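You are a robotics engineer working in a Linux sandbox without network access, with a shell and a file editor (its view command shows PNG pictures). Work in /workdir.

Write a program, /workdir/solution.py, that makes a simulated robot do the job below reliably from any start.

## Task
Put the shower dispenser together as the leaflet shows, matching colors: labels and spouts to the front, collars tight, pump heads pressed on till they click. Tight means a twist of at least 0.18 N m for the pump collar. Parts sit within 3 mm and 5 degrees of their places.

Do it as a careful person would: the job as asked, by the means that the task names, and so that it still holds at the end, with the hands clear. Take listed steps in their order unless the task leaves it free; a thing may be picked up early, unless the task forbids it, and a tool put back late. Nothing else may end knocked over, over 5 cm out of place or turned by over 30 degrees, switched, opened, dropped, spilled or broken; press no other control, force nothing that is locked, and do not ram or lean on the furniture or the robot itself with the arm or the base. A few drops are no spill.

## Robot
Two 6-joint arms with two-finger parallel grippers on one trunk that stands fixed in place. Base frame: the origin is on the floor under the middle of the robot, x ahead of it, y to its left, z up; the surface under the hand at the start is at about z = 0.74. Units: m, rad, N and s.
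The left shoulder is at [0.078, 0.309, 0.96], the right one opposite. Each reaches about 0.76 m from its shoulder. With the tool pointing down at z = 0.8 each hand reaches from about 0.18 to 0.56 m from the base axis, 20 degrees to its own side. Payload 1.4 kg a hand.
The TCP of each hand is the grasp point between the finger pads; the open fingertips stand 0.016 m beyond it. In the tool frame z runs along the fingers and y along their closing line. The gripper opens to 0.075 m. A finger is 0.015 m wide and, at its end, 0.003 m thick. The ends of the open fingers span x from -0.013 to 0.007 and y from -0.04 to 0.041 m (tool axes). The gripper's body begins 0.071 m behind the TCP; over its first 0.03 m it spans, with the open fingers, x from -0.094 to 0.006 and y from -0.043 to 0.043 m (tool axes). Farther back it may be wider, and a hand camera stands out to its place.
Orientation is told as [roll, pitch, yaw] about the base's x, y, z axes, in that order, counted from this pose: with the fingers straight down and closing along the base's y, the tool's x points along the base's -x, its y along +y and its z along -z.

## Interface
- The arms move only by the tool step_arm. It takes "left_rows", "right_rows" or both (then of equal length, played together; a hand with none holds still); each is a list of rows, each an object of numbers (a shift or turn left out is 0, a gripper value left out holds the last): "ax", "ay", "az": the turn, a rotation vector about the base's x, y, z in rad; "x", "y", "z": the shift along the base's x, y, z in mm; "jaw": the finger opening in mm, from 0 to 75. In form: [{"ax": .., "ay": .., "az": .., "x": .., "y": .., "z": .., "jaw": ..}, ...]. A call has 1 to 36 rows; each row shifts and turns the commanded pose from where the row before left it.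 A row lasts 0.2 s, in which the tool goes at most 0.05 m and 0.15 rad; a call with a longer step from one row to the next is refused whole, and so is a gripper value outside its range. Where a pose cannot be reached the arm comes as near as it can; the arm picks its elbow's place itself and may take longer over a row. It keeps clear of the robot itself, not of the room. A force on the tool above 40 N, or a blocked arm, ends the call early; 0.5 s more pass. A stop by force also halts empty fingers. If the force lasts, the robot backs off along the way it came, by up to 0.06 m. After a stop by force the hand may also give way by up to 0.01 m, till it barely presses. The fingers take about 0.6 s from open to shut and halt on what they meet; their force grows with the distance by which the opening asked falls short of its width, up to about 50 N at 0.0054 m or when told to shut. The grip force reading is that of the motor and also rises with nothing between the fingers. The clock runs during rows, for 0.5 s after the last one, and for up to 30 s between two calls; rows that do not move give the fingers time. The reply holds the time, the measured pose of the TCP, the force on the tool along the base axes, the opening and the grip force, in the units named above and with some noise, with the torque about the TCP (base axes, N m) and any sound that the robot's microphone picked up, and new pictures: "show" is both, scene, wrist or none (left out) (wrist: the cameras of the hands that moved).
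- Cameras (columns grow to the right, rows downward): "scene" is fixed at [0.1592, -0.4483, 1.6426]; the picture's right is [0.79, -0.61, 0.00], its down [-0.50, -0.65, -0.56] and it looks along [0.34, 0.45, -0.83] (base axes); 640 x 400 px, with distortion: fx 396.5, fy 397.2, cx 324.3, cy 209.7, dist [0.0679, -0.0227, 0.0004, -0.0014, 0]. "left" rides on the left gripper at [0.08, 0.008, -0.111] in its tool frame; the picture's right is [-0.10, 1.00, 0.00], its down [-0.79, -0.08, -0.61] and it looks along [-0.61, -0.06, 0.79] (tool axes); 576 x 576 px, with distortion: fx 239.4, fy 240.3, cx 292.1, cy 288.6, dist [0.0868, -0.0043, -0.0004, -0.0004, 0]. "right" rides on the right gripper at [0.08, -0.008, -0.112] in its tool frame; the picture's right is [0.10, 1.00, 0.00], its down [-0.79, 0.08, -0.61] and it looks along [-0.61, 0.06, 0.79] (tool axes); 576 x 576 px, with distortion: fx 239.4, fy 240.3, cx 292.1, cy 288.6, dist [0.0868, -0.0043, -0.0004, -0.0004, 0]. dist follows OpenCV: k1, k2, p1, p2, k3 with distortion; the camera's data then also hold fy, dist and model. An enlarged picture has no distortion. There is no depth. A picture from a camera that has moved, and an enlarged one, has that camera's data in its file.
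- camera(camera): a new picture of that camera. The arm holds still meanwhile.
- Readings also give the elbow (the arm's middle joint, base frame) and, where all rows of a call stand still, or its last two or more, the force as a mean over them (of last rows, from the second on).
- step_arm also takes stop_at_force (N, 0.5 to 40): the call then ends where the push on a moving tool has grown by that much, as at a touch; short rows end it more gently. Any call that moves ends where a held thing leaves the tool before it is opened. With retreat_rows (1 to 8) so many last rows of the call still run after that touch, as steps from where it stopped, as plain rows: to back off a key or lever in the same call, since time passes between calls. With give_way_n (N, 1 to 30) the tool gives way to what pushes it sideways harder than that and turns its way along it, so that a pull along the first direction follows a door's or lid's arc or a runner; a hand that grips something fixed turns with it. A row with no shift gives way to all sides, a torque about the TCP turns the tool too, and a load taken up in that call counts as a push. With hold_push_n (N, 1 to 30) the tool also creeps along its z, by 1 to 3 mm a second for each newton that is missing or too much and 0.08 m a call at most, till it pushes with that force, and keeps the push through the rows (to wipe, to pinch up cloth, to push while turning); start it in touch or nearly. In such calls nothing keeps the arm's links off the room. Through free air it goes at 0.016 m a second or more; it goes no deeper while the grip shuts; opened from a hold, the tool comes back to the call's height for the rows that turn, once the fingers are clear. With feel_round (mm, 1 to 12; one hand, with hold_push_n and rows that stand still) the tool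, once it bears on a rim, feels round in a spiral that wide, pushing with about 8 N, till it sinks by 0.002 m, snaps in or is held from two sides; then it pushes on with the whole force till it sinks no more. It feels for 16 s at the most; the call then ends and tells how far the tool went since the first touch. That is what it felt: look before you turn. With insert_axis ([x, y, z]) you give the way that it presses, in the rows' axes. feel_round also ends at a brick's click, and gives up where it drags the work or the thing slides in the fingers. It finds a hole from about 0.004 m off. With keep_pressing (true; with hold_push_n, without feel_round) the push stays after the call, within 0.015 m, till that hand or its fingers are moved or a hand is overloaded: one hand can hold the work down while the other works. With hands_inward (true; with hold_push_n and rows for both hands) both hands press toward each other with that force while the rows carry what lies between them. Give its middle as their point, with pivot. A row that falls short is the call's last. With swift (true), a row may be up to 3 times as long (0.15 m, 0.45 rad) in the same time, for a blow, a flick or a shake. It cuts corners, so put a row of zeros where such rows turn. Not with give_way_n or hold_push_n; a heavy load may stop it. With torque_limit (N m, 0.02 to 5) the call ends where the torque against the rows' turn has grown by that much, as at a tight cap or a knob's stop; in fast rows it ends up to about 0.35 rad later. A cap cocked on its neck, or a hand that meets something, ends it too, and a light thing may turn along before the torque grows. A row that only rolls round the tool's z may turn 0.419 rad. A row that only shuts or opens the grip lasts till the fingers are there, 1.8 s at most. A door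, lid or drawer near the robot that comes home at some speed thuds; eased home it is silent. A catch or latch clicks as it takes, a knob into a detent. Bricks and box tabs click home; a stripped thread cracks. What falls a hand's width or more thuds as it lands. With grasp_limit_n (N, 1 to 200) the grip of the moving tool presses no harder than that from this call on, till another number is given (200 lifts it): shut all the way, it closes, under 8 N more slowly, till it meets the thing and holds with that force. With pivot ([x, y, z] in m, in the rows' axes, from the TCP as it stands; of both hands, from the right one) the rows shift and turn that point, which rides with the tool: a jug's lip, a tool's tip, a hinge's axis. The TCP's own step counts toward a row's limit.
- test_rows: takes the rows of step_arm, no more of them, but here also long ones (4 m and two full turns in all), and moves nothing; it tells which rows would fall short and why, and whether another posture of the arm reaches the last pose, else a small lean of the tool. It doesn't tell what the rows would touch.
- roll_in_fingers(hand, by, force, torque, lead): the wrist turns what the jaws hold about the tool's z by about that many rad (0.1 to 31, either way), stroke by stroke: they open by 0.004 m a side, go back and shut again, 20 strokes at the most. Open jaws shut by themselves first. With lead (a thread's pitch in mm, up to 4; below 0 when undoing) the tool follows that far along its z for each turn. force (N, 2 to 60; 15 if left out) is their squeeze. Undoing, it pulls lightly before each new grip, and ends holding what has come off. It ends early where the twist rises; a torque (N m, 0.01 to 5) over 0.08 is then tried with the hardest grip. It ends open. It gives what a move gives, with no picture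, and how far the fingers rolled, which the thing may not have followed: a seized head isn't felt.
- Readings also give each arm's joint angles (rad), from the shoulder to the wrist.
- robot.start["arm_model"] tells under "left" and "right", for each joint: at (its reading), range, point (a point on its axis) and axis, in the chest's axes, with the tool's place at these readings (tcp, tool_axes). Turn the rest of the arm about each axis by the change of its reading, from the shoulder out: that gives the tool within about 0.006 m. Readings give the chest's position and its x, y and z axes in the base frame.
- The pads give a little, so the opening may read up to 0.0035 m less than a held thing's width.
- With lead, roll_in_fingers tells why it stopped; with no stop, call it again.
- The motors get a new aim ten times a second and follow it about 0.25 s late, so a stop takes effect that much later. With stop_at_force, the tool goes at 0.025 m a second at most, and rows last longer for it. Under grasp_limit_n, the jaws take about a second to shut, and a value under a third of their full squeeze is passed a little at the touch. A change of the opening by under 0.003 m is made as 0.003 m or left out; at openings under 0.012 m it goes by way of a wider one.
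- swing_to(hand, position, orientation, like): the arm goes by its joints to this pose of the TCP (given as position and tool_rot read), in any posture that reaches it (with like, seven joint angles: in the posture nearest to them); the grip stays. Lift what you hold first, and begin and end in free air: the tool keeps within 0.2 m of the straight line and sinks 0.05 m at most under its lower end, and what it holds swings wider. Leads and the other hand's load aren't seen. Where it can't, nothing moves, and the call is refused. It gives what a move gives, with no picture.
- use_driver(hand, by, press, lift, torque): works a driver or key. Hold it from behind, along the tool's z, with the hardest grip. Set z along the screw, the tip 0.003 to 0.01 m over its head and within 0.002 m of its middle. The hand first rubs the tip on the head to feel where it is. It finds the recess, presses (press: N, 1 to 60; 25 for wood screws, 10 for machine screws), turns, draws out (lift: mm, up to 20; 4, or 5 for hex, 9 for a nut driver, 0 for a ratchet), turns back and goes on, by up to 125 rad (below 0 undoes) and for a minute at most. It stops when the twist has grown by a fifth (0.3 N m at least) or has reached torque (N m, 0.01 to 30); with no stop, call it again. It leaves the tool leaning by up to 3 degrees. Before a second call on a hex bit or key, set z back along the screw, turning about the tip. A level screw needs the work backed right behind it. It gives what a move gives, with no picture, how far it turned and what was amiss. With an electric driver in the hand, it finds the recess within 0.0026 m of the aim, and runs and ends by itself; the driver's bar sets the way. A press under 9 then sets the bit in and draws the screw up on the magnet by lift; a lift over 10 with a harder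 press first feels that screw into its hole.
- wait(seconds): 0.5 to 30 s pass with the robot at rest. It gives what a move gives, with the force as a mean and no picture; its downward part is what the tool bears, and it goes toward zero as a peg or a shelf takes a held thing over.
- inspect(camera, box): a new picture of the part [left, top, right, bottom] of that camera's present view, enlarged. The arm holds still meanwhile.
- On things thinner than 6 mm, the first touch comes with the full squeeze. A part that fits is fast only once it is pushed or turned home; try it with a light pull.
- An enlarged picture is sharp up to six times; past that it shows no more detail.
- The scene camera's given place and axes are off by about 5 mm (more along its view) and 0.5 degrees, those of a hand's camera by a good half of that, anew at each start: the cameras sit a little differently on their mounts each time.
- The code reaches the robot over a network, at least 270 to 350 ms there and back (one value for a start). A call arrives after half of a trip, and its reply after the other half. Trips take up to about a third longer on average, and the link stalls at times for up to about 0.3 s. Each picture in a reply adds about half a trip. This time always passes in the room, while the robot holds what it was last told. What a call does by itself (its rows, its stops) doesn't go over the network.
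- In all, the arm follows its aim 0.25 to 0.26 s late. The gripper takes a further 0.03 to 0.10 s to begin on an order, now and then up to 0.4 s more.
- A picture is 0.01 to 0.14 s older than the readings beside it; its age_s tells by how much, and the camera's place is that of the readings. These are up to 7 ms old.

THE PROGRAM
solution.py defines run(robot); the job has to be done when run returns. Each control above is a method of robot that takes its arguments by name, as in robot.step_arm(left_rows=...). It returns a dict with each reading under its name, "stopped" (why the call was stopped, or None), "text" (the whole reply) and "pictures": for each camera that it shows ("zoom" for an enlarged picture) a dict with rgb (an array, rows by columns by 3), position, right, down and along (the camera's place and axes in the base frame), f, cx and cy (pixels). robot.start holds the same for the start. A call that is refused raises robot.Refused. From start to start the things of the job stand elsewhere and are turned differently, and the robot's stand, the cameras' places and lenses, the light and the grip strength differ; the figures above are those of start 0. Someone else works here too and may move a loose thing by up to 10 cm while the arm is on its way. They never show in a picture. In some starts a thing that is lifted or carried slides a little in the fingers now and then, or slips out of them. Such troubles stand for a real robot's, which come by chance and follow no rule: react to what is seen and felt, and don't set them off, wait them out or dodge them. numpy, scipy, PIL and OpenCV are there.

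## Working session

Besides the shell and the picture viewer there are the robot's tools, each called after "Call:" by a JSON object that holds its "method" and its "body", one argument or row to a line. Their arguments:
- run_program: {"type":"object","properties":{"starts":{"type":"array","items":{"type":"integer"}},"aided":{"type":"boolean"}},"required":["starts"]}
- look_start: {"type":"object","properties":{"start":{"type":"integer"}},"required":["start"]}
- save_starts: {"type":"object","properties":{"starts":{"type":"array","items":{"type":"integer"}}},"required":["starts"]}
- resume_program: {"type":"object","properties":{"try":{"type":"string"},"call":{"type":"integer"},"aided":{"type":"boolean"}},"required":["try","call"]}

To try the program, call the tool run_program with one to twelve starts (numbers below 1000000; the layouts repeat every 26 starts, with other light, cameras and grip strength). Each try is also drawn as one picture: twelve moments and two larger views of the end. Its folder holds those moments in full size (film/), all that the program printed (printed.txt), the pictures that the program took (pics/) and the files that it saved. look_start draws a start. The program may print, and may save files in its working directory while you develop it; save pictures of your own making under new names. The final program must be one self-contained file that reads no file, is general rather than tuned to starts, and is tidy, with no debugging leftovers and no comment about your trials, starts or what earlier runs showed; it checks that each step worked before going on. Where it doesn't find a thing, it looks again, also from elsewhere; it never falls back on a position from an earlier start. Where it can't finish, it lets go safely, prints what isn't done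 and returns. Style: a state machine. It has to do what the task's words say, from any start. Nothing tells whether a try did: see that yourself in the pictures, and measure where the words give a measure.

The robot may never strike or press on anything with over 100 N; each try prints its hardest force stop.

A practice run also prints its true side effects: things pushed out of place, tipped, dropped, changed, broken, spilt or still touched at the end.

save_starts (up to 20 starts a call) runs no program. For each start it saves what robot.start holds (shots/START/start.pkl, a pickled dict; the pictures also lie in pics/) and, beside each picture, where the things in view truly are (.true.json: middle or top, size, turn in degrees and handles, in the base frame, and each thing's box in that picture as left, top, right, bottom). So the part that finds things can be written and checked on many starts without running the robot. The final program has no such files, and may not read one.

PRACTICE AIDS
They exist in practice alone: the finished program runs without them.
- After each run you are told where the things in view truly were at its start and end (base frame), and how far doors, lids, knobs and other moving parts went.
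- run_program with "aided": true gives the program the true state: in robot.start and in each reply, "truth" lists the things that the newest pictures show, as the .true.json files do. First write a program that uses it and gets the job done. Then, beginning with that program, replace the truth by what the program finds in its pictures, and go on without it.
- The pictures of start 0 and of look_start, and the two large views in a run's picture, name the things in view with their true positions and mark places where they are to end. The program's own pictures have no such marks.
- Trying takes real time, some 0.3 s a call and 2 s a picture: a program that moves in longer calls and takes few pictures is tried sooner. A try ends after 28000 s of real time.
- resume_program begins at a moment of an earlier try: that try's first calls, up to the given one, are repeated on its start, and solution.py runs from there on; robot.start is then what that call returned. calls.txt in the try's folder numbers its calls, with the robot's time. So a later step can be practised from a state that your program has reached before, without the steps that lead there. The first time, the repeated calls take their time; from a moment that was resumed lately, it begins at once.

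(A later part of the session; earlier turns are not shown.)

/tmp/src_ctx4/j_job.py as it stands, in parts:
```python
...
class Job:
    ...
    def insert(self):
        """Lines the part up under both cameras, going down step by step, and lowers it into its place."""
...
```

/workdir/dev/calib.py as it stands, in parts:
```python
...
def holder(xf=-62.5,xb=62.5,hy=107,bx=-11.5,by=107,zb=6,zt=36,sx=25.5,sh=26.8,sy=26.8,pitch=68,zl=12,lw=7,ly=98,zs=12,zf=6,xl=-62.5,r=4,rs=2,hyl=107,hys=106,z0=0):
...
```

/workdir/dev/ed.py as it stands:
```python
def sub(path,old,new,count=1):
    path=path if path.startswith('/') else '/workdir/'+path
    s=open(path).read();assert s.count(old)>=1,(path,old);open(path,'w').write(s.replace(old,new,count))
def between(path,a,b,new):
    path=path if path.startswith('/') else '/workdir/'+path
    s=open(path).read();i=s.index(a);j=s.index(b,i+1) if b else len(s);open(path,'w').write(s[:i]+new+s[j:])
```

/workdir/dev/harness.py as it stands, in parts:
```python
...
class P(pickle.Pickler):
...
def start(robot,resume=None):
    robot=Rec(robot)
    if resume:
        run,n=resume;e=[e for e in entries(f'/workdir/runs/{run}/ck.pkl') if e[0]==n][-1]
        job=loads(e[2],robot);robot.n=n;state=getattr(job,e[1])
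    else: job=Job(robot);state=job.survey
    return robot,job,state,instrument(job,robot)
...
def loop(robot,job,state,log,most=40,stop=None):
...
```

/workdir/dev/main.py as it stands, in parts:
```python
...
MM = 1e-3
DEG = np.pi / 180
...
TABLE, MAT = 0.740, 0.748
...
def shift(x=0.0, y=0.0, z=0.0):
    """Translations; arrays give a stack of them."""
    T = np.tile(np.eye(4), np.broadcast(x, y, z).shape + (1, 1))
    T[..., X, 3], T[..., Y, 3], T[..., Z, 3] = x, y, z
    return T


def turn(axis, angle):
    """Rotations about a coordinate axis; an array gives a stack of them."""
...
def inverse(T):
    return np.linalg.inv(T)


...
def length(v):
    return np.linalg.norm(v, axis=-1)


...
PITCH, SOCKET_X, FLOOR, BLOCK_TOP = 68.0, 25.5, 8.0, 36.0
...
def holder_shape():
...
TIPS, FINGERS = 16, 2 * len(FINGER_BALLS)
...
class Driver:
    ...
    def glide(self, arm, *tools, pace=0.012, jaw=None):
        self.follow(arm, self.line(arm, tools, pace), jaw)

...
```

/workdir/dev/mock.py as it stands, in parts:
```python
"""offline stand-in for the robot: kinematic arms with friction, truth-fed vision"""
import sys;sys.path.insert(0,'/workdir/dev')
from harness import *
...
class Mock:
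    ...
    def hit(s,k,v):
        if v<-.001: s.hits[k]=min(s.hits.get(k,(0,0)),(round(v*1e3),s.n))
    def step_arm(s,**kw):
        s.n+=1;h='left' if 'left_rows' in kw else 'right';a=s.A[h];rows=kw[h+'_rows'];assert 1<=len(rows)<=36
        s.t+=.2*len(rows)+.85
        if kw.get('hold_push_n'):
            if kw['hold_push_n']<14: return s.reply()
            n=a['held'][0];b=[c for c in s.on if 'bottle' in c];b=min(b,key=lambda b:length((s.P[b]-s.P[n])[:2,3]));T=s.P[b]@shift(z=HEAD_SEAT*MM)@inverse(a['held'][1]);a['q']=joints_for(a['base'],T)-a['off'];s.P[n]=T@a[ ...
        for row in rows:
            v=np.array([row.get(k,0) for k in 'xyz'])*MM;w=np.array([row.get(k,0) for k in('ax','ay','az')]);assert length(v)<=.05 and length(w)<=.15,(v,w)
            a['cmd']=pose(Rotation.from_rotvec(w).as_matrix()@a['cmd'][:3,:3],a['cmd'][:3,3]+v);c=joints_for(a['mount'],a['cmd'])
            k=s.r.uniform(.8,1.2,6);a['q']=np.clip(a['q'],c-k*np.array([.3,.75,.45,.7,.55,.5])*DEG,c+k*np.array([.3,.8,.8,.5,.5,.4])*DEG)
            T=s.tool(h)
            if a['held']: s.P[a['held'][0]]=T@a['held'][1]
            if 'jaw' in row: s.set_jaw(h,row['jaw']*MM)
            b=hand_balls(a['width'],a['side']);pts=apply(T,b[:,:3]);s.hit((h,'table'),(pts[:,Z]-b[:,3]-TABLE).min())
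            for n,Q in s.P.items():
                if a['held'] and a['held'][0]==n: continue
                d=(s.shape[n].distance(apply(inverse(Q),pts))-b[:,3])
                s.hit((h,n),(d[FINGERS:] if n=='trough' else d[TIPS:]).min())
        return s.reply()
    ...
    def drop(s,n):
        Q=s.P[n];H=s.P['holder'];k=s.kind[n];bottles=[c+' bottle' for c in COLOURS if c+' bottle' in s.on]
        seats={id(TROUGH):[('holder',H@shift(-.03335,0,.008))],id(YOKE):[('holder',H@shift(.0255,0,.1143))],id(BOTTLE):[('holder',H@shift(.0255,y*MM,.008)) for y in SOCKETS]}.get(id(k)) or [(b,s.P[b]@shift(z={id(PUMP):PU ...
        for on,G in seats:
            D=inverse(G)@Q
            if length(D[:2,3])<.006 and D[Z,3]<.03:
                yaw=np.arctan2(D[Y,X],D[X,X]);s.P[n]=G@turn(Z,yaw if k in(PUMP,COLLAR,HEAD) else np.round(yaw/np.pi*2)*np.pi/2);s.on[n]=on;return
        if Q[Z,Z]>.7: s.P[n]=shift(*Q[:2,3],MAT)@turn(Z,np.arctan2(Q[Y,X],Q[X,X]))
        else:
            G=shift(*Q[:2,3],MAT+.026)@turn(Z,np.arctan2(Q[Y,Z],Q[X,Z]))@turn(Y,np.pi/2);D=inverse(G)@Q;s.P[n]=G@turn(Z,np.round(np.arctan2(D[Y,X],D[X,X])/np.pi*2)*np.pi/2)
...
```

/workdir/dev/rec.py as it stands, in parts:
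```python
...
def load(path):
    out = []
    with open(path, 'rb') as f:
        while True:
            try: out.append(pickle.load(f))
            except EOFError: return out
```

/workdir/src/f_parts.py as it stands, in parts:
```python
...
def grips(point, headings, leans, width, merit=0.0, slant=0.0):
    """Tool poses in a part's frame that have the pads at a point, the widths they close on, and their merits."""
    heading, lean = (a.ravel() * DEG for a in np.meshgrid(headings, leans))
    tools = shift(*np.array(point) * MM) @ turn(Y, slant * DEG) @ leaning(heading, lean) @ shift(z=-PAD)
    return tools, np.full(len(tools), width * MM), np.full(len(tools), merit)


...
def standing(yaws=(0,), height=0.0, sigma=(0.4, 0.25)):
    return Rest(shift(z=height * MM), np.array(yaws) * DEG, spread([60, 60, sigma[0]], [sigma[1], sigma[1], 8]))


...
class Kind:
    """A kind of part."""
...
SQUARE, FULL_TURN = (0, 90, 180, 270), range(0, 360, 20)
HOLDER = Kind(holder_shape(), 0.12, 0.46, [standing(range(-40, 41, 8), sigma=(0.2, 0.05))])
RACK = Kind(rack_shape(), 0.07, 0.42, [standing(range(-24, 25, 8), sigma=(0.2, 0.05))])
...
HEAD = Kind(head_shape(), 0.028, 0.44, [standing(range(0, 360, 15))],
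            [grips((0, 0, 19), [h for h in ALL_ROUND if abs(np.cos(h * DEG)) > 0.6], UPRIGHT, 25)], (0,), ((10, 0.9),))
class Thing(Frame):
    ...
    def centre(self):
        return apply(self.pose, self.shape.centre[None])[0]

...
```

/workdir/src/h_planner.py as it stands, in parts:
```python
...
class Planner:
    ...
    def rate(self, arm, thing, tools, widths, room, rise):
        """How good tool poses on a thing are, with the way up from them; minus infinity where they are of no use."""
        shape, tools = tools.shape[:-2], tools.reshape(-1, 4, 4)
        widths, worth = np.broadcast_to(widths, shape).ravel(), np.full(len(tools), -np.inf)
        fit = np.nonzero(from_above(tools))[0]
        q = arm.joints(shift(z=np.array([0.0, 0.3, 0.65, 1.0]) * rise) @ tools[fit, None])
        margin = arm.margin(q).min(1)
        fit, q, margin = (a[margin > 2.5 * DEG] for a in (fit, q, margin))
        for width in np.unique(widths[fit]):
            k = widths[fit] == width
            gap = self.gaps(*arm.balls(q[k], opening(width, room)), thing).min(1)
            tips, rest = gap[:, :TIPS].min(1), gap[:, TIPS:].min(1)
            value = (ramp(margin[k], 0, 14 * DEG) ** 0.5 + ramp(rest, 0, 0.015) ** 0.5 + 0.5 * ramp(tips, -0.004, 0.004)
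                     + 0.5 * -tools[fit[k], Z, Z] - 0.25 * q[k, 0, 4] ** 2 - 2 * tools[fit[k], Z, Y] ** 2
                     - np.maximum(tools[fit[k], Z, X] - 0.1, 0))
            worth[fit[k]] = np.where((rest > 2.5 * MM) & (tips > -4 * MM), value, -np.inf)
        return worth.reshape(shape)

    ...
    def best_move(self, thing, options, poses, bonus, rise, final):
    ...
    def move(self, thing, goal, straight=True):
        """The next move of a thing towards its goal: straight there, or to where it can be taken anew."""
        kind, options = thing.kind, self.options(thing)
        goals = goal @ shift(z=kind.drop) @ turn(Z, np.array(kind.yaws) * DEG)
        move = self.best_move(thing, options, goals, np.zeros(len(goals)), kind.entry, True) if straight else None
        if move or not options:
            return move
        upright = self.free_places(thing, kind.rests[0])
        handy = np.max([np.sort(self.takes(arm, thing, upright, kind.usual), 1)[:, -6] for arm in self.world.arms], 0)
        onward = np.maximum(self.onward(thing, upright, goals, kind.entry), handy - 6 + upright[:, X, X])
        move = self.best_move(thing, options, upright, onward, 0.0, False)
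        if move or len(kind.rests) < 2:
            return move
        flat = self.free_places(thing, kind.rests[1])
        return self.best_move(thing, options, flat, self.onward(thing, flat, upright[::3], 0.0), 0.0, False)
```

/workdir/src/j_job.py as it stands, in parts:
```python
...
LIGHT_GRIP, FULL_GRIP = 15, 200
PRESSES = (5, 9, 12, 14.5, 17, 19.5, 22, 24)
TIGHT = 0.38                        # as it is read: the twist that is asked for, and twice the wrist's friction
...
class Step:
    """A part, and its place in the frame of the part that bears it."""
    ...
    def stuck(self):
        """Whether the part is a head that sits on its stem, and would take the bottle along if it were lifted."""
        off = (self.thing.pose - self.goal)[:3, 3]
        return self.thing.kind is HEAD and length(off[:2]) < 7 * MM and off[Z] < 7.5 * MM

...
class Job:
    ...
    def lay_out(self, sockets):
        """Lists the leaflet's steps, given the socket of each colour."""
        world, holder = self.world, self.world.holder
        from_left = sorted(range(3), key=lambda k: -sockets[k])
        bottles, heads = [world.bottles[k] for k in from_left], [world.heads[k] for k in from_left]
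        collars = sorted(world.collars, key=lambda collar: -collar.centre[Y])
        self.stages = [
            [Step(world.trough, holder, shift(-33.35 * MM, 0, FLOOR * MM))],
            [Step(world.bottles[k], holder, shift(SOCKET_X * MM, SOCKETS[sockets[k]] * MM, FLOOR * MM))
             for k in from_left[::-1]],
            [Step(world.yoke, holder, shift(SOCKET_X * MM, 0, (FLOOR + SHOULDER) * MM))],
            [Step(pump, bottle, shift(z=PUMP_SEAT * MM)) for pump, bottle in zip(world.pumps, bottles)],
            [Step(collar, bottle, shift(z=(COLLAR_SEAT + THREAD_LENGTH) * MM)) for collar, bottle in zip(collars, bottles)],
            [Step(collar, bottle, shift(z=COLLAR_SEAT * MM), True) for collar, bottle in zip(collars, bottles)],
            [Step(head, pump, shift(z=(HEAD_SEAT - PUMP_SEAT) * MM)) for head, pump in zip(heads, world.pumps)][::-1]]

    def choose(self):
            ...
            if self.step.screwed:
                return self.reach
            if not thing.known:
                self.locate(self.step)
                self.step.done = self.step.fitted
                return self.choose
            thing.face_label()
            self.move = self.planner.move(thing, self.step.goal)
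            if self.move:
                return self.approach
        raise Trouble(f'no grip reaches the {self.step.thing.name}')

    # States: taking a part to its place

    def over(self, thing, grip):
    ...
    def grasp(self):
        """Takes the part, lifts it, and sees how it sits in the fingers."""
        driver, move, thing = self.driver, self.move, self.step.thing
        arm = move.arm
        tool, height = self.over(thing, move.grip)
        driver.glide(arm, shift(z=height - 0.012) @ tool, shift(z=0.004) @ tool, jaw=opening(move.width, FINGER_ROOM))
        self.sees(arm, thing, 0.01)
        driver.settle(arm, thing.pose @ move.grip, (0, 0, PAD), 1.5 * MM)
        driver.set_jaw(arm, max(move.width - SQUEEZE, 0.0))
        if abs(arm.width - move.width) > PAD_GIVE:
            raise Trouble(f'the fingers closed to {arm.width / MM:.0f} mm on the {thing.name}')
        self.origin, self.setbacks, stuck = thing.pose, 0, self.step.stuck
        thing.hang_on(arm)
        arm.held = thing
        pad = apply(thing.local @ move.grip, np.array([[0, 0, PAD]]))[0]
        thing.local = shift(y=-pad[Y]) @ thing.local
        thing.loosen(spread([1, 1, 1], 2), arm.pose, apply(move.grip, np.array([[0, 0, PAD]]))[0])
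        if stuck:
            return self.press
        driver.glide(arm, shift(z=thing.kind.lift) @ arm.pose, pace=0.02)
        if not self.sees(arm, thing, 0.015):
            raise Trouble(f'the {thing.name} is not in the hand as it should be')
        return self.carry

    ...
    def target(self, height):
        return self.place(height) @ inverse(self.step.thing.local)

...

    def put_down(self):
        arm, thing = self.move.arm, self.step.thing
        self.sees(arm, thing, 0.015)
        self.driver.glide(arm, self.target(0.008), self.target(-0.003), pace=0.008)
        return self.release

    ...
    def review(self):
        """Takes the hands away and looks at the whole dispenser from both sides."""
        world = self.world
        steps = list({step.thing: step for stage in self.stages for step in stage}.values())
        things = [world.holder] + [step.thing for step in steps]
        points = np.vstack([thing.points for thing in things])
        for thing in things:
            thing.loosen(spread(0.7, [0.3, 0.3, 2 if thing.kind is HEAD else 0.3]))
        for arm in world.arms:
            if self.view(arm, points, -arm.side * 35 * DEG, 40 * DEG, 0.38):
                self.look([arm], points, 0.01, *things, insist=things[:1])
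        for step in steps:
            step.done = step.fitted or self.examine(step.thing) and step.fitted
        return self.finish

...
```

```bash
cd /workdir; cat > /tmp/e2.py <<'EOF'
import sys;sys.path.insert(0,'/workdir/dev')
from ed import *
sub('src/f_parts.py','''HOLDER = Kind(holder_shape(), 0.12, 0.46, [standing(range(-40, 41, 8), sigma=(0.2, 0.05))])''',
'''HOLDER = Kind(holder_shape(), 0.12, 0.46, [standing(range(-40, 41, 8), sigma=(0.2, 0.05))],
              [grips((SOCKET_X + 4, y, BLOCK_TOP - 7), (0,), range(0, 43, 6), 14.6) for y in (-PITCH / 2, PITCH / 2)])''')
sub('src/h_planner.py','''        margin = arm.margin(q).min(1)
        fit, q, margin = (a[margin > 2.5 * DEG] for a in (fit, q, margin))''','''        margin, spare = arm.margin(q).min(1), 0.0 if arm.held is thing else 1.0
        fit, q, margin = (a[margin > 2.5 * DEG * spare] for a in (fit, q, margin))''')
sub('src/h_planner.py','''np.where((rest > 2.5 * MM) & (tips > -4 * MM), value, -np.inf)''','''np.where(np.minimum(rest, tips + 6.5 * MM) > 2.5 * MM * spare, value, -np.inf)''')
sub('src/h_planner.py','''        goals = goal @ shift(z=kind.drop) @ turn(Z, np.array(kind.yaws) * DEG)
''','''        goals = goal @ shift(z=kind.drop) @ turn(Z, np.array(kind.yaws) * DEG)
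        if kind is HOLDER:
            return self.best_move(thing, options, goals, np.zeros(1), 0.0, False)
''')
sub('src/j_job.py','''        """Whether the part is a head that sits on its stem, and would take the bottle along if it were lifted."""
        off = (self.thing.pose - self.goal)[:3, 3]
        return self.thing.kind is HEAD and length(off[:2]) < 7 * MM and off[Z] < 7.5 * MM''','''        """Whether the part must not be lifted: the holder, or a head on its stem, which would take the bottle along."""
        kind, off = self.thing.kind, (self.thing.pose - self.goal)[:3, 3]
        return kind is HOLDER or kind is HEAD and length(off[:2]) < 7 * MM and off[Z] < 7.5 * MM''')
sub('src/j_job.py','''        """Lists the leaflet's steps, given the socket of each colour."""
''','''        """Lists the leaflet's steps, given the socket of each colour. A far holder is drawn nearer on the way."""
''')
sub('src/j_job.py','''        self.stages = [
            [Step(world.trough, holder, shift(-33.35 * MM, 0, FLOOR * MM))],
''','''        pull = min(holder.centre[X] - HANDY_DISTANCE, MOST_PULL)
        self.stages = [
            [Step(world.trough, holder, shift(-33.35 * MM, 0, FLOOR * MM))],
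            [Step(holder, Room, shift(-pull) @ holder.pose, done=pull < 0.015)],
''')
sub('src/j_job.py','''PRESSES = ''','''HANDY_DISTANCE, MOST_PULL = 0.5, 0.04       # for the holder, which has to end within 5 cm of where it stood
PRESSES = ''')
sub('src/j_job.py','''            if self.move:
                return self.approach
''','''            if self.move:
                return self.approach
            if thing is world.holder:
                self.step.done = True
                return self.choose
''')
sub('src/j_job.py','''        if stuck:
            return self.press
''','''        if stuck:
            return self.press if thing.kind is HEAD else self.slide
''')
sub('src/j_job.py','''    def put_down(self):''','''    def slide(self):
        """Draws the holder over the mat, and eases off."""
        arm, self.step.done = self.move.arm, True
        self.driver.glide(arm, self.target(MM), pace=0.006)
        self.driver.glide(arm, arm.pose)
        return self.release

    def put_down(self):''')
sub('src/j_job.py','''for stage in self.stages for step in stage}.values())''','''for stage in self.stages for step in stage
                      if step.thing is not world.holder}.values())''')
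sub('dev/mock.py',"            if a['held']: s.P[a['held'][0]]=T@a['held'][1]\n","""            if a['held'] and a['held'][0]=='holder':
                Q=T@a['held'][1];Q=shift(*Q[:2,3],MAT)@turn(Z,np.arctan2(Q[Y,X],Q[X,X]));D=Q@inverse(s.P['holder'])
                for n in ['holder']+[n for n in s.on if s.on[n]=='holder']: s.P[n]=D@s.P[n]
            elif a['held']: s.P[a['held'][0]]=T@a['held'][1]
""")
sub('dev/mock.py',"                s.hit((h,n),(d[FINGERS:] if n=='trough' else d[TIPS:]).min())","                if not (a['width']==.031 and not a['held']): s.hit((h,n),(d[FINGERS:] if n in('trough','holder') else d[TIPS:]).min())")
sub('dev/mock.py',"        Q=s.P[n];H=s.P['holder']","        if n=='holder': return\n        Q=s.P[n];H=s.P['holder']")
EOF
python3 /tmp/e2.py && ./build.sh && (timeout 550 python3 dev/mock.py 0 2 & timeout 550 python3 dev/mock.py 9 11; wait)
```

```text
9 [0.55 0.03] placed 3 LABEL t=187 cpu=23 pics=51 trR41 hoL36* boL15* boL30 boR38  ['choose: no grip reaches the purple bottle', 'choose: no grip reaches the purple bottle', 'choose: no grip reaches the purple bottle', 'choose: no grip reaches the purple bottle', 'choose: no grip reaches the purple bottle', 'choose: no grip reaches the purple bottle'] []
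The dispenser is together.
10 [ 0.55 -0.02] placed 14  t=1052 cpu=38 pics=226 trR36 hoR36* boL52 boL45* boL7* boL38 boL53* boR67 yoL54 puR54 puR47 puR48 coR47 coR41 coR36 heL53 heR42 heL42 {('left', 'yoke'): (-3, 398), ('left', 'teal bottle'): (-3, 398), ('right', 'pump 3'): (-14, 467), ('right', 'collar 3'): (-15, 468), ('right', 'orange bottle'): (-3, 467), ('right', 'yoke'): (-9, 467), ('right', 'collar 2'): (-2, 467)}  [8, 10, 9]
The dispenser is together.
0 [ 0.55 -0.02] placed 14  t=1133 cpu=55 pics=233 trR30 hoR36* boL15* boL30* boR29 boR15* boL37 boL52* boR83* boL45 yoL48 puR54 puR48 puR47 coR48 coR35 coR28 heR43 heL1* heL36 heR42 {('left', 'yoke'): (-5, 429), ('left', 'collar 1'): (-1, 429), ('right', 'pump 3'): (-13, 498), ('right', 'collar 3'): (-14, 498), ('right', 'yoke'): (-9, 498), ('right', 'collar 2'): (-2, 498), ('right', 'orange bottle'): (-3, 498)}  [8, 10, 8]
The dispenser is together.
1 [ 0.5  -0.02] placed 14  t=1010 cpu=34 pics=218 trR12 hoR30* boL37* boL37 boL52* boR23 boL68 yoR41 puR48 puR42 puR42 coR35 coR29 coR22 heL42 heR36 heL1* heL30 {('right', 'pump 3'): (-7, 426), ('right', 'collar 3'): (-4, 426), ('right', 'collar 2'): (-2, 433)}  [7, 8, 7]
```

```bash
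cd /workdir; cat > /tmp/t3.py <<'EOF'
import sys,json,glob;sys.path.insert(0,'/workdir/dev')
from mock import *
m=Mock(9);print({k:(v[:3,3].round(3),v[:3,2].round(2)) for k,v in m.P.items() if 'bottle' in k})
for s in range(13):
    f=glob.glob(f'/workdir/shots/{s}/**/*scene*.true.json',recursive=True)
    if not f: continue
    t=json.load(open(f[0]));t=t if isinstance(t,list) else t.get('things',t)
    print(s,[(x['name'][:8],x.get('centre') or x.get('middle'),x.get('yaw'),x.get('tilt')) for x in t if any(k in x['name'] for k in('shampoo','conditioner','body wash'))])
EOF
python3 /tmp/t3.py; ls shots shots/0 shots/0/*
```

```text
{'teal bottle': (array([0.56, 0.32, 0.75]), array([0., 0., 1.])), 'purple bottle': (array([0.71, 0.36, 0.77]), array([0.82, 0.58, 0.  ])), 'orange bottle': (array([0.53, 0.23, 0.75]), array([0., 0., 1.]))}
0 [('square s', [0.536, 0.308, 0.812], 41.0, 0), ('square c', [0.563, 0.21, 0.812], 172.0, 0), ('square b', [0.664, 0.173, 0.812], 139.0, 0)]
1 [('square s', [0.462, 0.283, 0.812], -26.0, 0), ('square c', [0.566, 0.26, 0.812], 179.0, 0), ('square b', [0.762, 0.257, 0.766], 85.0, 90)]
2 [('square s', [0.425, 0.417, 0.812], -150.0, 0), ('square c', [0.666, 0.451, 0.785], -89.0, 70), ('square b', [0.513, 0.298, 0.812], 3.0, 0)]
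3 [('square s', [0.493, 0.344, 0.812], 26.0, 0), ('square c', [0.542, 0.177, 0.812], 3.0, 0), ('square b', [0.637, 0.223, 0.812], -122.0, 0)]
4 [('square s', [0.495, 0.406, 0.812], -115.0, 0), ('square c', [0.622, 0.363, 0.812], -117.0, 0), ('square b', [0.596, 0.253, 0.812], -86.0, 0)]
5 [('square s', [0.523, 0.212, 0.812], -52.0, 0), ('square c', [0.661, 0.29, 0.812], -68.0, 0), ('square b', [0.684, 0.169, 0.812], -91.0, 0)]
6 [('square s', [0.508, 0.376, 0.812], -64.0, 0), ('square c', [0.77, 0.351, 0.766], -5.0, 90), ('square b', [0.606, 0.274, 0.812], -111.0, 0)]
7 [('square s', [0.38, 0.159, 0.812], -104.0, 0), ('square c', [0.542, 0.267, 0.812], 58.0, 0), ('square b', [0.538, 0.134, 0.812], -4.0, 0)]
8 [('square s', [0.412, 0.231, 0.812], -113.0, 0), ('square c', [0.657, 0.368, 0.779], 133.0, 87), ('square b', [0.571, 0.172, 0.812], -139.0, 0)]
9 [('square s', [0.392, 0.338, 0.812], 3.0, 0), ('square c', [0.585, 0.328, 0.804], 91.0, 0), ('square b', [0.404, 0.201, 0.812], -4.0, 0)]
10 [('square s', [0.451, 0.162, 0.812], -85.0, 0), ('square c', [0.533, 0.304, 0.812], 44.0, 0), ('square b', [0.549, 0.138, 0.812], 59.0, 0)]
11 [('square s', [0.615, 0.468, 0.785], -174.0, 70), ('square c', [0.391, 0.335, 0.812], 109.0, 0), ('square b', [0.527, 0.324, 0.812], 175.0, 0)]
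12 [('square s', [0.578, 0.448, 0.81], 140.0, 11), ('square c', [0.487, 0.457, 0.812], 99.0, 0), ('square b', [0.547, 0.313, 0.812], 13.0, 0)]
shots/0/start.pkl

shots:
0
1
10
11
12
2
26
27
28
29
3
30
31
32
34
35
36
37
38
4
5
52
53
54
55
56
57
58
6
60
7
8
9

shots/0:
pics
start.pkl

shots/0/pics:
000_left.json
000_left.png
000_left.true.json
000_right.json
000_right.png
000_right.true.json
000_scene.json
000_scene.png
000_scene.true.json
```

```bash
cd /workdir; cat > solution.py <<'EOF'
import sys;sys.path.insert(0,'/workdir/dev')
from harness import *
def run(robot):
    robot,job,state,log=start(robot)
    loop(robot,job,state,log,most=5)
EOF
cp solution.py dev/full.py
```

```text
(no output)
```

Call:
{"method": "run_program", "body": {
  "starts": [26,27,33],
  "aided": true
}}

```text
start 26: the program ran to its end; ended at 185 s after 121 calls; force stops 0; side effects: none; picture: runs/018_start26/film.png
truly, at the start (base frame, m): square shampoo bottle middle [0.536, 0.308, 0.812], turned 41.0 degrees; dip tube pump middle [0.658, -0.23, 0.831], turned -90.0 degrees; square conditioner bottle middle [0.563, 0.21, 0.812], turned 172.0 degrees; dip tube pump middle [0.658, -0.28, 0.831], turned -90.0 degrees; square body wash bottle middle [0.664, 0.173, 0.812], turned 139.0 degrees; dip tube pump middle [0.658, -0.33, 0.831], turned -90.0 degrees; bamboo neck yoke middle [0.453, -0.275, 0.763], turned -90.0 degrees; long drip trough middle [0.431, 0.025, 0.755], turned 127.0 degrees; pump collar middle [0.553, -0.21, 0.757], turned -90.0 degrees; teal pump head middle [0.462, 0.294, 0.759], turned 178.0 degrees; pump collar middle [0.553, -0.275, 0.757], turned -90.0 degrees; purple pump head middle [0.432, 0.151, 0.759], turned -110.0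 degrees; pump collar middle [0.553, -0.34, 0.757], turned -90.0 degrees; orange pump head middle [0.431, 0.225, 0.759], turned -90.0 degrees
truly, at the end (base frame, m): square shampoo bottle middle [0.587, 0.042, 0.82], turned -91.0 degrees; dip tube pump middle [0.658, -0.23, 0.831], turned -90.0 degrees; square conditioner bottle middle [0.585, -0.026, 0.82], turned -91.0 degrees; dip tube pump middle [0.658, -0.28, 0.831], turned -90.0 degrees; square body wash bottle middle [0.772, 0.235, 0.766], turned 70.0 degrees; dip tube pump middle [0.658, -0.33, 0.831], turned -90.0 degrees; bamboo neck yoke middle [0.453, -0.275, 0.763], turned -90.0 degrees; long drip trough middle [0.525, -0.025, 0.763], turned 89.0 degrees; pump collar middle [0.553, -0.21, 0.757], turned -90.0 degrees; teal pump head middle [0.462, 0.294, 0.759], turned 178.0 degrees; pump collar middle [0.553, -0.275, 0.757], turned -90.0 degrees; purple pump head middle [0.432, 0.151, 0.759], turned -110.0 degrees; pump collar middle [0.553, -0.34, 0.757], turned -90.0 degrees; orange pump head middle [0.431, 0.225, 0.759], turned -90.0 degrees; bamboo dispenser holder middle [0.559, -0.024, 0.766], turned -91.0 degrees; dispenser board middle [0.548, -0.02, 0.803], turned -90.0 degrees
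69 carry the left arm was stopped: stopped in row 6 (left hand): the held thing left the tool; the commanded pose is now the measured one
120 choose no grip reaches the orange bottle
121 choose no grip reaches the orange bottle
121 choose no grip reaches the orange bottle
121 choose no grip reaches the orange bottle
121 choose no grip reaches the orange bottle

start 27: the program ran to its end; ended at 212 s after 154 calls; force stops 0; side effects: none; picture: runs/018_start27/film.png
truly, at the start (base frame, m): square shampoo bottle middle [0.462, 0.283, 0.812], turned -26.0 degrees; dip tube pump middle [0.608, -0.23, 0.831], turned -90.0 degrees; square conditioner bottle middle [0.566, 0.26, 0.812], turned 179.0 degrees; dip tube pump middle [0.608, -0.28, 0.831], turned -90.0 degrees; square body wash bottle middle [0.762, 0.257, 0.766], turned 85.0 degrees; dip tube pump middle [0.608, -0.33, 0.831], turned -90.0 degrees; bamboo neck yoke middle [0.403, -0.275, 0.763], turned -90.0 degrees; long drip trough middle [0.409, 0.008, 0.755], turned -73.0 degrees; pump collar middle [0.522, -0.222, 0.757], turned 148.0 degrees; teal pump head middle [0.382, 0.296, 0.759], turned -75.0 degrees; pump collar middle [0.503, -0.275, 0.757], turned -90.0 degrees; purple pump head middle [0.382, 0.151, 0.759], turned -110.0 degrees; pump collar middle [0.503, -0.34, 0.757], turned -90.0 degrees; orange pump head middle [0.42, 0.215, 0.759], turned 77.0 degrees
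truly, at the end (base frame, m): square shampoo bottle middle [0.538, 0.047, 0.82], turned -91.0 degrees; dip tube pump middle [0.608, -0.23, 0.831], turned -90.0 degrees; square conditioner bottle middle [0.536, -0.021, 0.82], turned -91.0 degrees; dip tube pump middle [0.608, -0.28, 0.831], turned -90.0 degrees; square body wash bottle middle [0.762, 0.257, 0.766], turned 85.0 degrees; dip tube pump middle [0.608, -0.33, 0.831], turned -90.0 degrees; bamboo neck yoke middle [0.403, -0.275, 0.763], turned -90.0 degrees; long drip trough middle [0.477, -0.02, 0.763], turned -91.0 degrees; pump collar middle [0.522, -0.222, 0.757], turned 148.0 degrees; teal pump head middle [0.382, 0.296, 0.759], turned -75.0 degrees; pump collar middle [0.503, -0.275, 0.757], turned -90.0 degrees; purple pump head middle [0.382, 0.151, 0.759], turned -110.0 degrees; pump collar middle [0.503, -0.34, 0.757], turned -90.0 degrees; orange pump head middle [0.42, 0.215, 0.759], turned 77.0 degrees; bamboo dispenser holder middle [0.511, -0.02, 0.766], turned -91.0 degrees; dispenser board middle [0.498, -0.02, 0.803], turned -90.0 degrees
133 grasp the teal bottle is not in the hand as it should be
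152 choose no grip reaches the orange bottle
153 choose no grip reaches the orange bottle
154 choose no grip reaches the orange bottle
154 choose no grip reaches the orange bottle
154 choose no grip reaches the orange bottle

start 33: the program ran to its end; ended at 1190 s after 731 calls; force stops 0; side effects: sd head teal is still touched; sd pump is still touched; picture: runs/018_start33/film.png
truly, at the start (base frame, m): square shampoo bottle middle [0.38, 0.159, 0.812], turned -104.0 degrees; dip tube pump middle [0.508, -0.23, 0.831], turned -90.0 degrees; square conditioner bottle middle [0.542, 0.267, 0.812], turned 58.0 degrees; dip tube pump middle [0.508, -0.28, 0.831], turned -90.0 degrees; square body wash bottle middle [0.538, 0.134, 0.812], turned -4.0 degrees; dip tube pump middle [0.508, -0.33, 0.831], turned -90.0 degrees; bamboo neck yoke middle [0.303, -0.275, 0.763], turned -90.0 degrees; long drip trough middle [0.258, 0.011, 0.755], turned 97.0 degrees; pump collar middle [0.396, -0.217, 0.757], turned -135.0 degrees; teal pump head middle [0.282, 0.296, 0.759], turned -75.0 degrees; pump collar middle [0.403, -0.275, 0.757], turned -90.0 degrees; purple pump head middle [0.282, 0.151, 0.759], turned -110.0 degrees; pump collar middle [0.403, -0.34, 0.757], turned -90.0 degrees; orange pump head middle [0.281, 0.225, 0.759], turned -90.0 degrees; dispenser board middle [0.398, -0.02, 0.803], turned -90.0 degrees; bamboo dispenser holder middle [0.443, -0.02, 0.766], turned -90.0 degrees
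truly, at the end (base frame, m): square shampoo bottle middle [0.449, -0.093, 0.822], turned -117.0 degrees; dip tube pump middle [0.448, -0.094, 0.851], turned -96.0 degrees; square conditioner bottle middle [0.416, -0.155, 0.824], turned -117.0 degrees; square body wash bottle middle [0.388, -0.215, 0.822], turned -117.0 degrees; dip tube pump middle [0.387, -0.216, 0.85], turned -101.0 degrees; bamboo neck yoke middle [0.414, -0.156, 0.869], turned -116.0 degrees; long drip trough middle [0.368, -0.127, 0.763], turned 63.0 degrees; pump collar middle [0.446, -0.094, 0.883], turned -154.0 degrees; teal pump head middle [0.403, -0.133, 0.904], turned -101.0 degrees; pump collar middle [0.41, -0.157, 0.885], turned -108.0 degrees; purple pump head middle [0.282, 0.118, 0.757], turned 46.0 degrees; pump collar middle [0.386, -0.216, 0.883], turned -106.0 degrees; orange pump head middle [0.369, -0.212, 0.921], turned -110.0 degrees; bamboo dispenser holder middle [0.399, -0.141, 0.766], turned -117.0 degrees; dispenser board middle [0.398, -0.02, 0.803], turned -90.0 degrees; dispenser leaflet middle [0.73, -0.01, 0.873], turned -102.0 degrees
587 verify the orange head is not in its place
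598 grasp the fingers closed to 17 mm on the purple head
613 align the teal bottle is not where it was
672 choose the holder is nowhere to be seen
730 choose the holder is nowhere to be seen
731 carry the left arm was stopped: stopped in row 16 (left hand): the arm was blocked (hand on something outside); the commanded pose is now the measured one
```

```bash
cd /workdir; grep -E "==|TROUBLE|DONE" runs/018_start33/log.txt | awk '{ if ($3=="==" && ($4=="align"||$4=="enter"||$4=="lower"||$4=="release"||$4=="verify"||$4=="choose")) next; print}' | cut -c1-150
```

```text
0 0 == survey   cpu 0
18 0 == approach trough left lean 21 head 10  cpu 7
21 0 == grasp trough left lean 1 head -83  cpu 7
28 43 == carry trough left lean 1 head -83  cpu 7
58 81 DONE trough [-0.1  0.1 -0.2] [-0.   0.5 -0.4] ([0.409, -0.02, 0.763], 89.0, 0)
58 81 == approach orange bottle left lean 1 head -90  cpu 11
62 81 == grasp orange bottle left lean 31 head 16  cpu 11
68 97 == carry orange bottle left lean 29 head 16  cpu 11
90 128 DONE orange bottle [ 0.  -0.2 -1.2] [0.2 0.1 0.5] ([0.468, -0.088, 0.82], -89.0, 0)
90 128 == approach purple bottle left lean 30 head -69  cpu 14
93 128 == grasp purple bottle left lean 23 head 8  cpu 15
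101 144 == carry purple bottle left lean 22 head 9  cpu 15
104 153 == carry purple bottle left lean 22 head -49  cpu 16
106 164 == put_down purple bottle left lean 23 head -78 STAGE cpu 20
111 169 == approach teal bottle left lean 23 head -79  cpu 20
115 169 == grasp teal bottle left lean 14 head -34  cpu 20
122 185 == carry teal bottle left lean 14 head -33  cpu 21
147 219 DONE teal bottle [-0.6  0.  -0.4] [ 0.3 -0.   0.7] ([0.468, 0.048, 0.82], -90.0, 0)
147 219 == approach purple bottle right lean 45 head 61  cpu 23
150 219 == grasp purple bottle right lean 21 head 70  cpu 24
156 230 == carry purple bottle right lean 21 head 71  cpu 24
175 264 DONE purple bottle [-1.2  1.4 -0.2] [0.3 0.  0. ] ([0.468, -0.019, 0.82], -90.0, 0)
175 264 == approach yoke right lean 21 head 10  cpu 27
178 264 == grasp yoke right lean 24 head 91  cpu 27
183 264 == carry yoke right lean 24 head 91  cpu 27
205 306 DONE yoke [-0.8 -0.9 -1. ] [-0.1 -0.1 -0.1] ([0.469, -0.019, 0.864], -90.0, 0)
205 306 == approach pump 1 right lean 24 head 91  cpu 33
208 306 == grasp pump 1 right lean 42 head 11  cpu 33
214 320 == carry pump 1 right lean 41 head 11  cpu 33
226 339 DONE pump 1 [0.7 0.7 1.5] [-0.1  0.2  0. ] ([0.469, 0.05, 0.849], -70.0, 0)
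226 339 == approach pump 2 right lean 41 head 32  cpu 35
228 339 == grasp pump 2 right lean 30 head 11  cpu 35
235 350 == carry pump 2 right lean 28 head 11  cpu 35
247 371 DONE pump 2 [0.2 0.7 1.3] [-0.2  0.3  0. ] ([0.469, -0.018, 0.849], -72.0, 0)
247 371 == approach pump 3 right lean 28 head 30  cpu 37
251 371 == grasp pump 3 right lean 29 head 1  cpu 38
256 371 == carry pump 3 right lean 29 head 1  cpu 38
270 408 DONE pump 3 [0.8 0.5 1.9] [-0.1  0.3  0. ] ([0.47, -0.087, 0.849], -70.0, 0)
270 408 == approach collar 1 right lean 28 head 21  cpu 40
273 408 == grasp collar 1 right lean 30 head 20  cpu 40
279 418 == carry collar 1 right lean 30 head 19  cpu 41
298 445 DONE collar 1 [0.3 0.  0.9] [-0.1  0.   0. ] ([0.468, 0.049, 0.887], -115.0, 0)
298 445 == approach collar 3 right lean 29 head 40  cpu 44
300 445 == grasp collar 3 right lean 24 head 9  cpu 44
305 445 == carry collar 3 right lean 23 head 9  cpu 45
336 494 DONE collar 3 [0.7 0.  0.7] [-0.2  0.3  0. ] ([0.467, -0.019, 0.887], -66.0, 0)
336 494 == approach collar 2 right lean 20 head 35  cpu 50
340 494 == grasp collar 2 right lean 18 head -1  cpu 50
346 509 == carry collar 2 right lean 17 head -1  cpu 50
365 535 DONE collar 2 [ 0.5 -0.1  1.6] [-0.1  0.   0. ] ([0.467, -0.088, 0.887], -65.0, 0)
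365 535 == reach collar 1 right lean 16 head 25  cpu 54
370 549 == screw collar 1 left lean 10 head 51  cpu 55
378 568 == screw collar 1 left lean 10 head 50  cpu 56
385 587 == screw collar 1 left lean 10 head 50  cpu 56
394 608 == screw collar 1 left lean 10 head 50  cpu 56
401 625 == screw collar 1 left lean 10 head 50  cpu 57
408 640 == cinch collar 1 left lean 10 head 50  cpu 57
420 653 DONE collar 1 [0.4 0.8 1. ] [-0.3 -0.1 -0. ] ([0.469, 0.048, 0.881], -128.0, 0)
420 653 == reach collar 3 left lean 9 head 46  cpu 58
425 666 == screw collar 3 right lean 25 head 101  cpu 59
432 681 == screw collar 3 right lean 25 head 101  cpu 59
438 696 == screw collar 3 right lean 25 head 102  cpu 59
444 710 == screw collar 3 right lean 25 head 101  cpu 59
450 725 == screw collar 3 right lean 25 head 101  cpu 60
456 740 == screw collar 3 right lean 25 head 101  cpu 60
462 751 == cinch collar 3 right lean 25 head 101  cpu 60
472 761 DONE collar 3 [1.  0.5 0.6] [-0.6  0.1  0. ] ([0.468, -0.019, 0.881], -82.0, 0)
472 761 == reach collar 2 right lean 25 head 98  cpu 61
477 772 == screw collar 2 right lean 15 head 111  cpu 62
484 791 == screw collar 2 right lean 15 head 111  cpu 63
491 809 == screw collar 2 right lean 15 head 111  cpu 63
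498 826 == screw collar 2 right lean 15 head 111  cpu 63
505 844 == screw collar 2 right lean 15 head 111  cpu 63
512 858 == cinch collar 2 right lean 15 head 111  cpu 64
523 869 DONE collar 2 [1.4 0.4 0.8] [-0.6  0.   0. ] ([0.468, -0.088, 0.881], -79.0, 0)
523 869 == approach orange head right lean 14 head 102  cpu 64
527 869 == grasp orange head right lean 29 head 41  cpu 65
534 886 == carry orange head right lean 28 head 40  cpu 65
566 929 == press orange head right lean 27 head 43  cpu 71
587 948 TROUBLE the orange head is not in its place
587 948 == recover orange head right lean 29 head 41  cpu 75
587 948 == approach purple head right lean 29 head 41  cpu 75
591 948 == grasp purple head right lean 19 head 32  cpu 75
598 972 TROUBLE the fingers closed to 17 mm on the purple head
598 972 == recover purple head right lean 18 head 29  cpu 75
601 977 == approach teal head left lean 12 head 2  cpu 75
604 977 == grasp teal head left lean 18 head -24  cpu 76
610 987 == carry teal head left lean 18 head -25  cpu 76
613 996 TROUBLE the teal bottle is not where it was
613 996 == recover teal head left lean 20 head -44  cpu 77
672 996 TROUBLE the holder is nowhere to be seen
672 996 == recover teal head left lean 29 head 40  cpu 82
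730 996 TROUBLE the holder is nowhere to be seen
730 996 == recover teal head left lean 29 head 40  cpu 88
730 996 == carry teal head left lean 29 head 40  cpu 88
731 1190 TROUBLE the left arm was stopped: stopped in row 16 (left hand): the arm was blocked (hand on something outside); the commanded pose is now t
```

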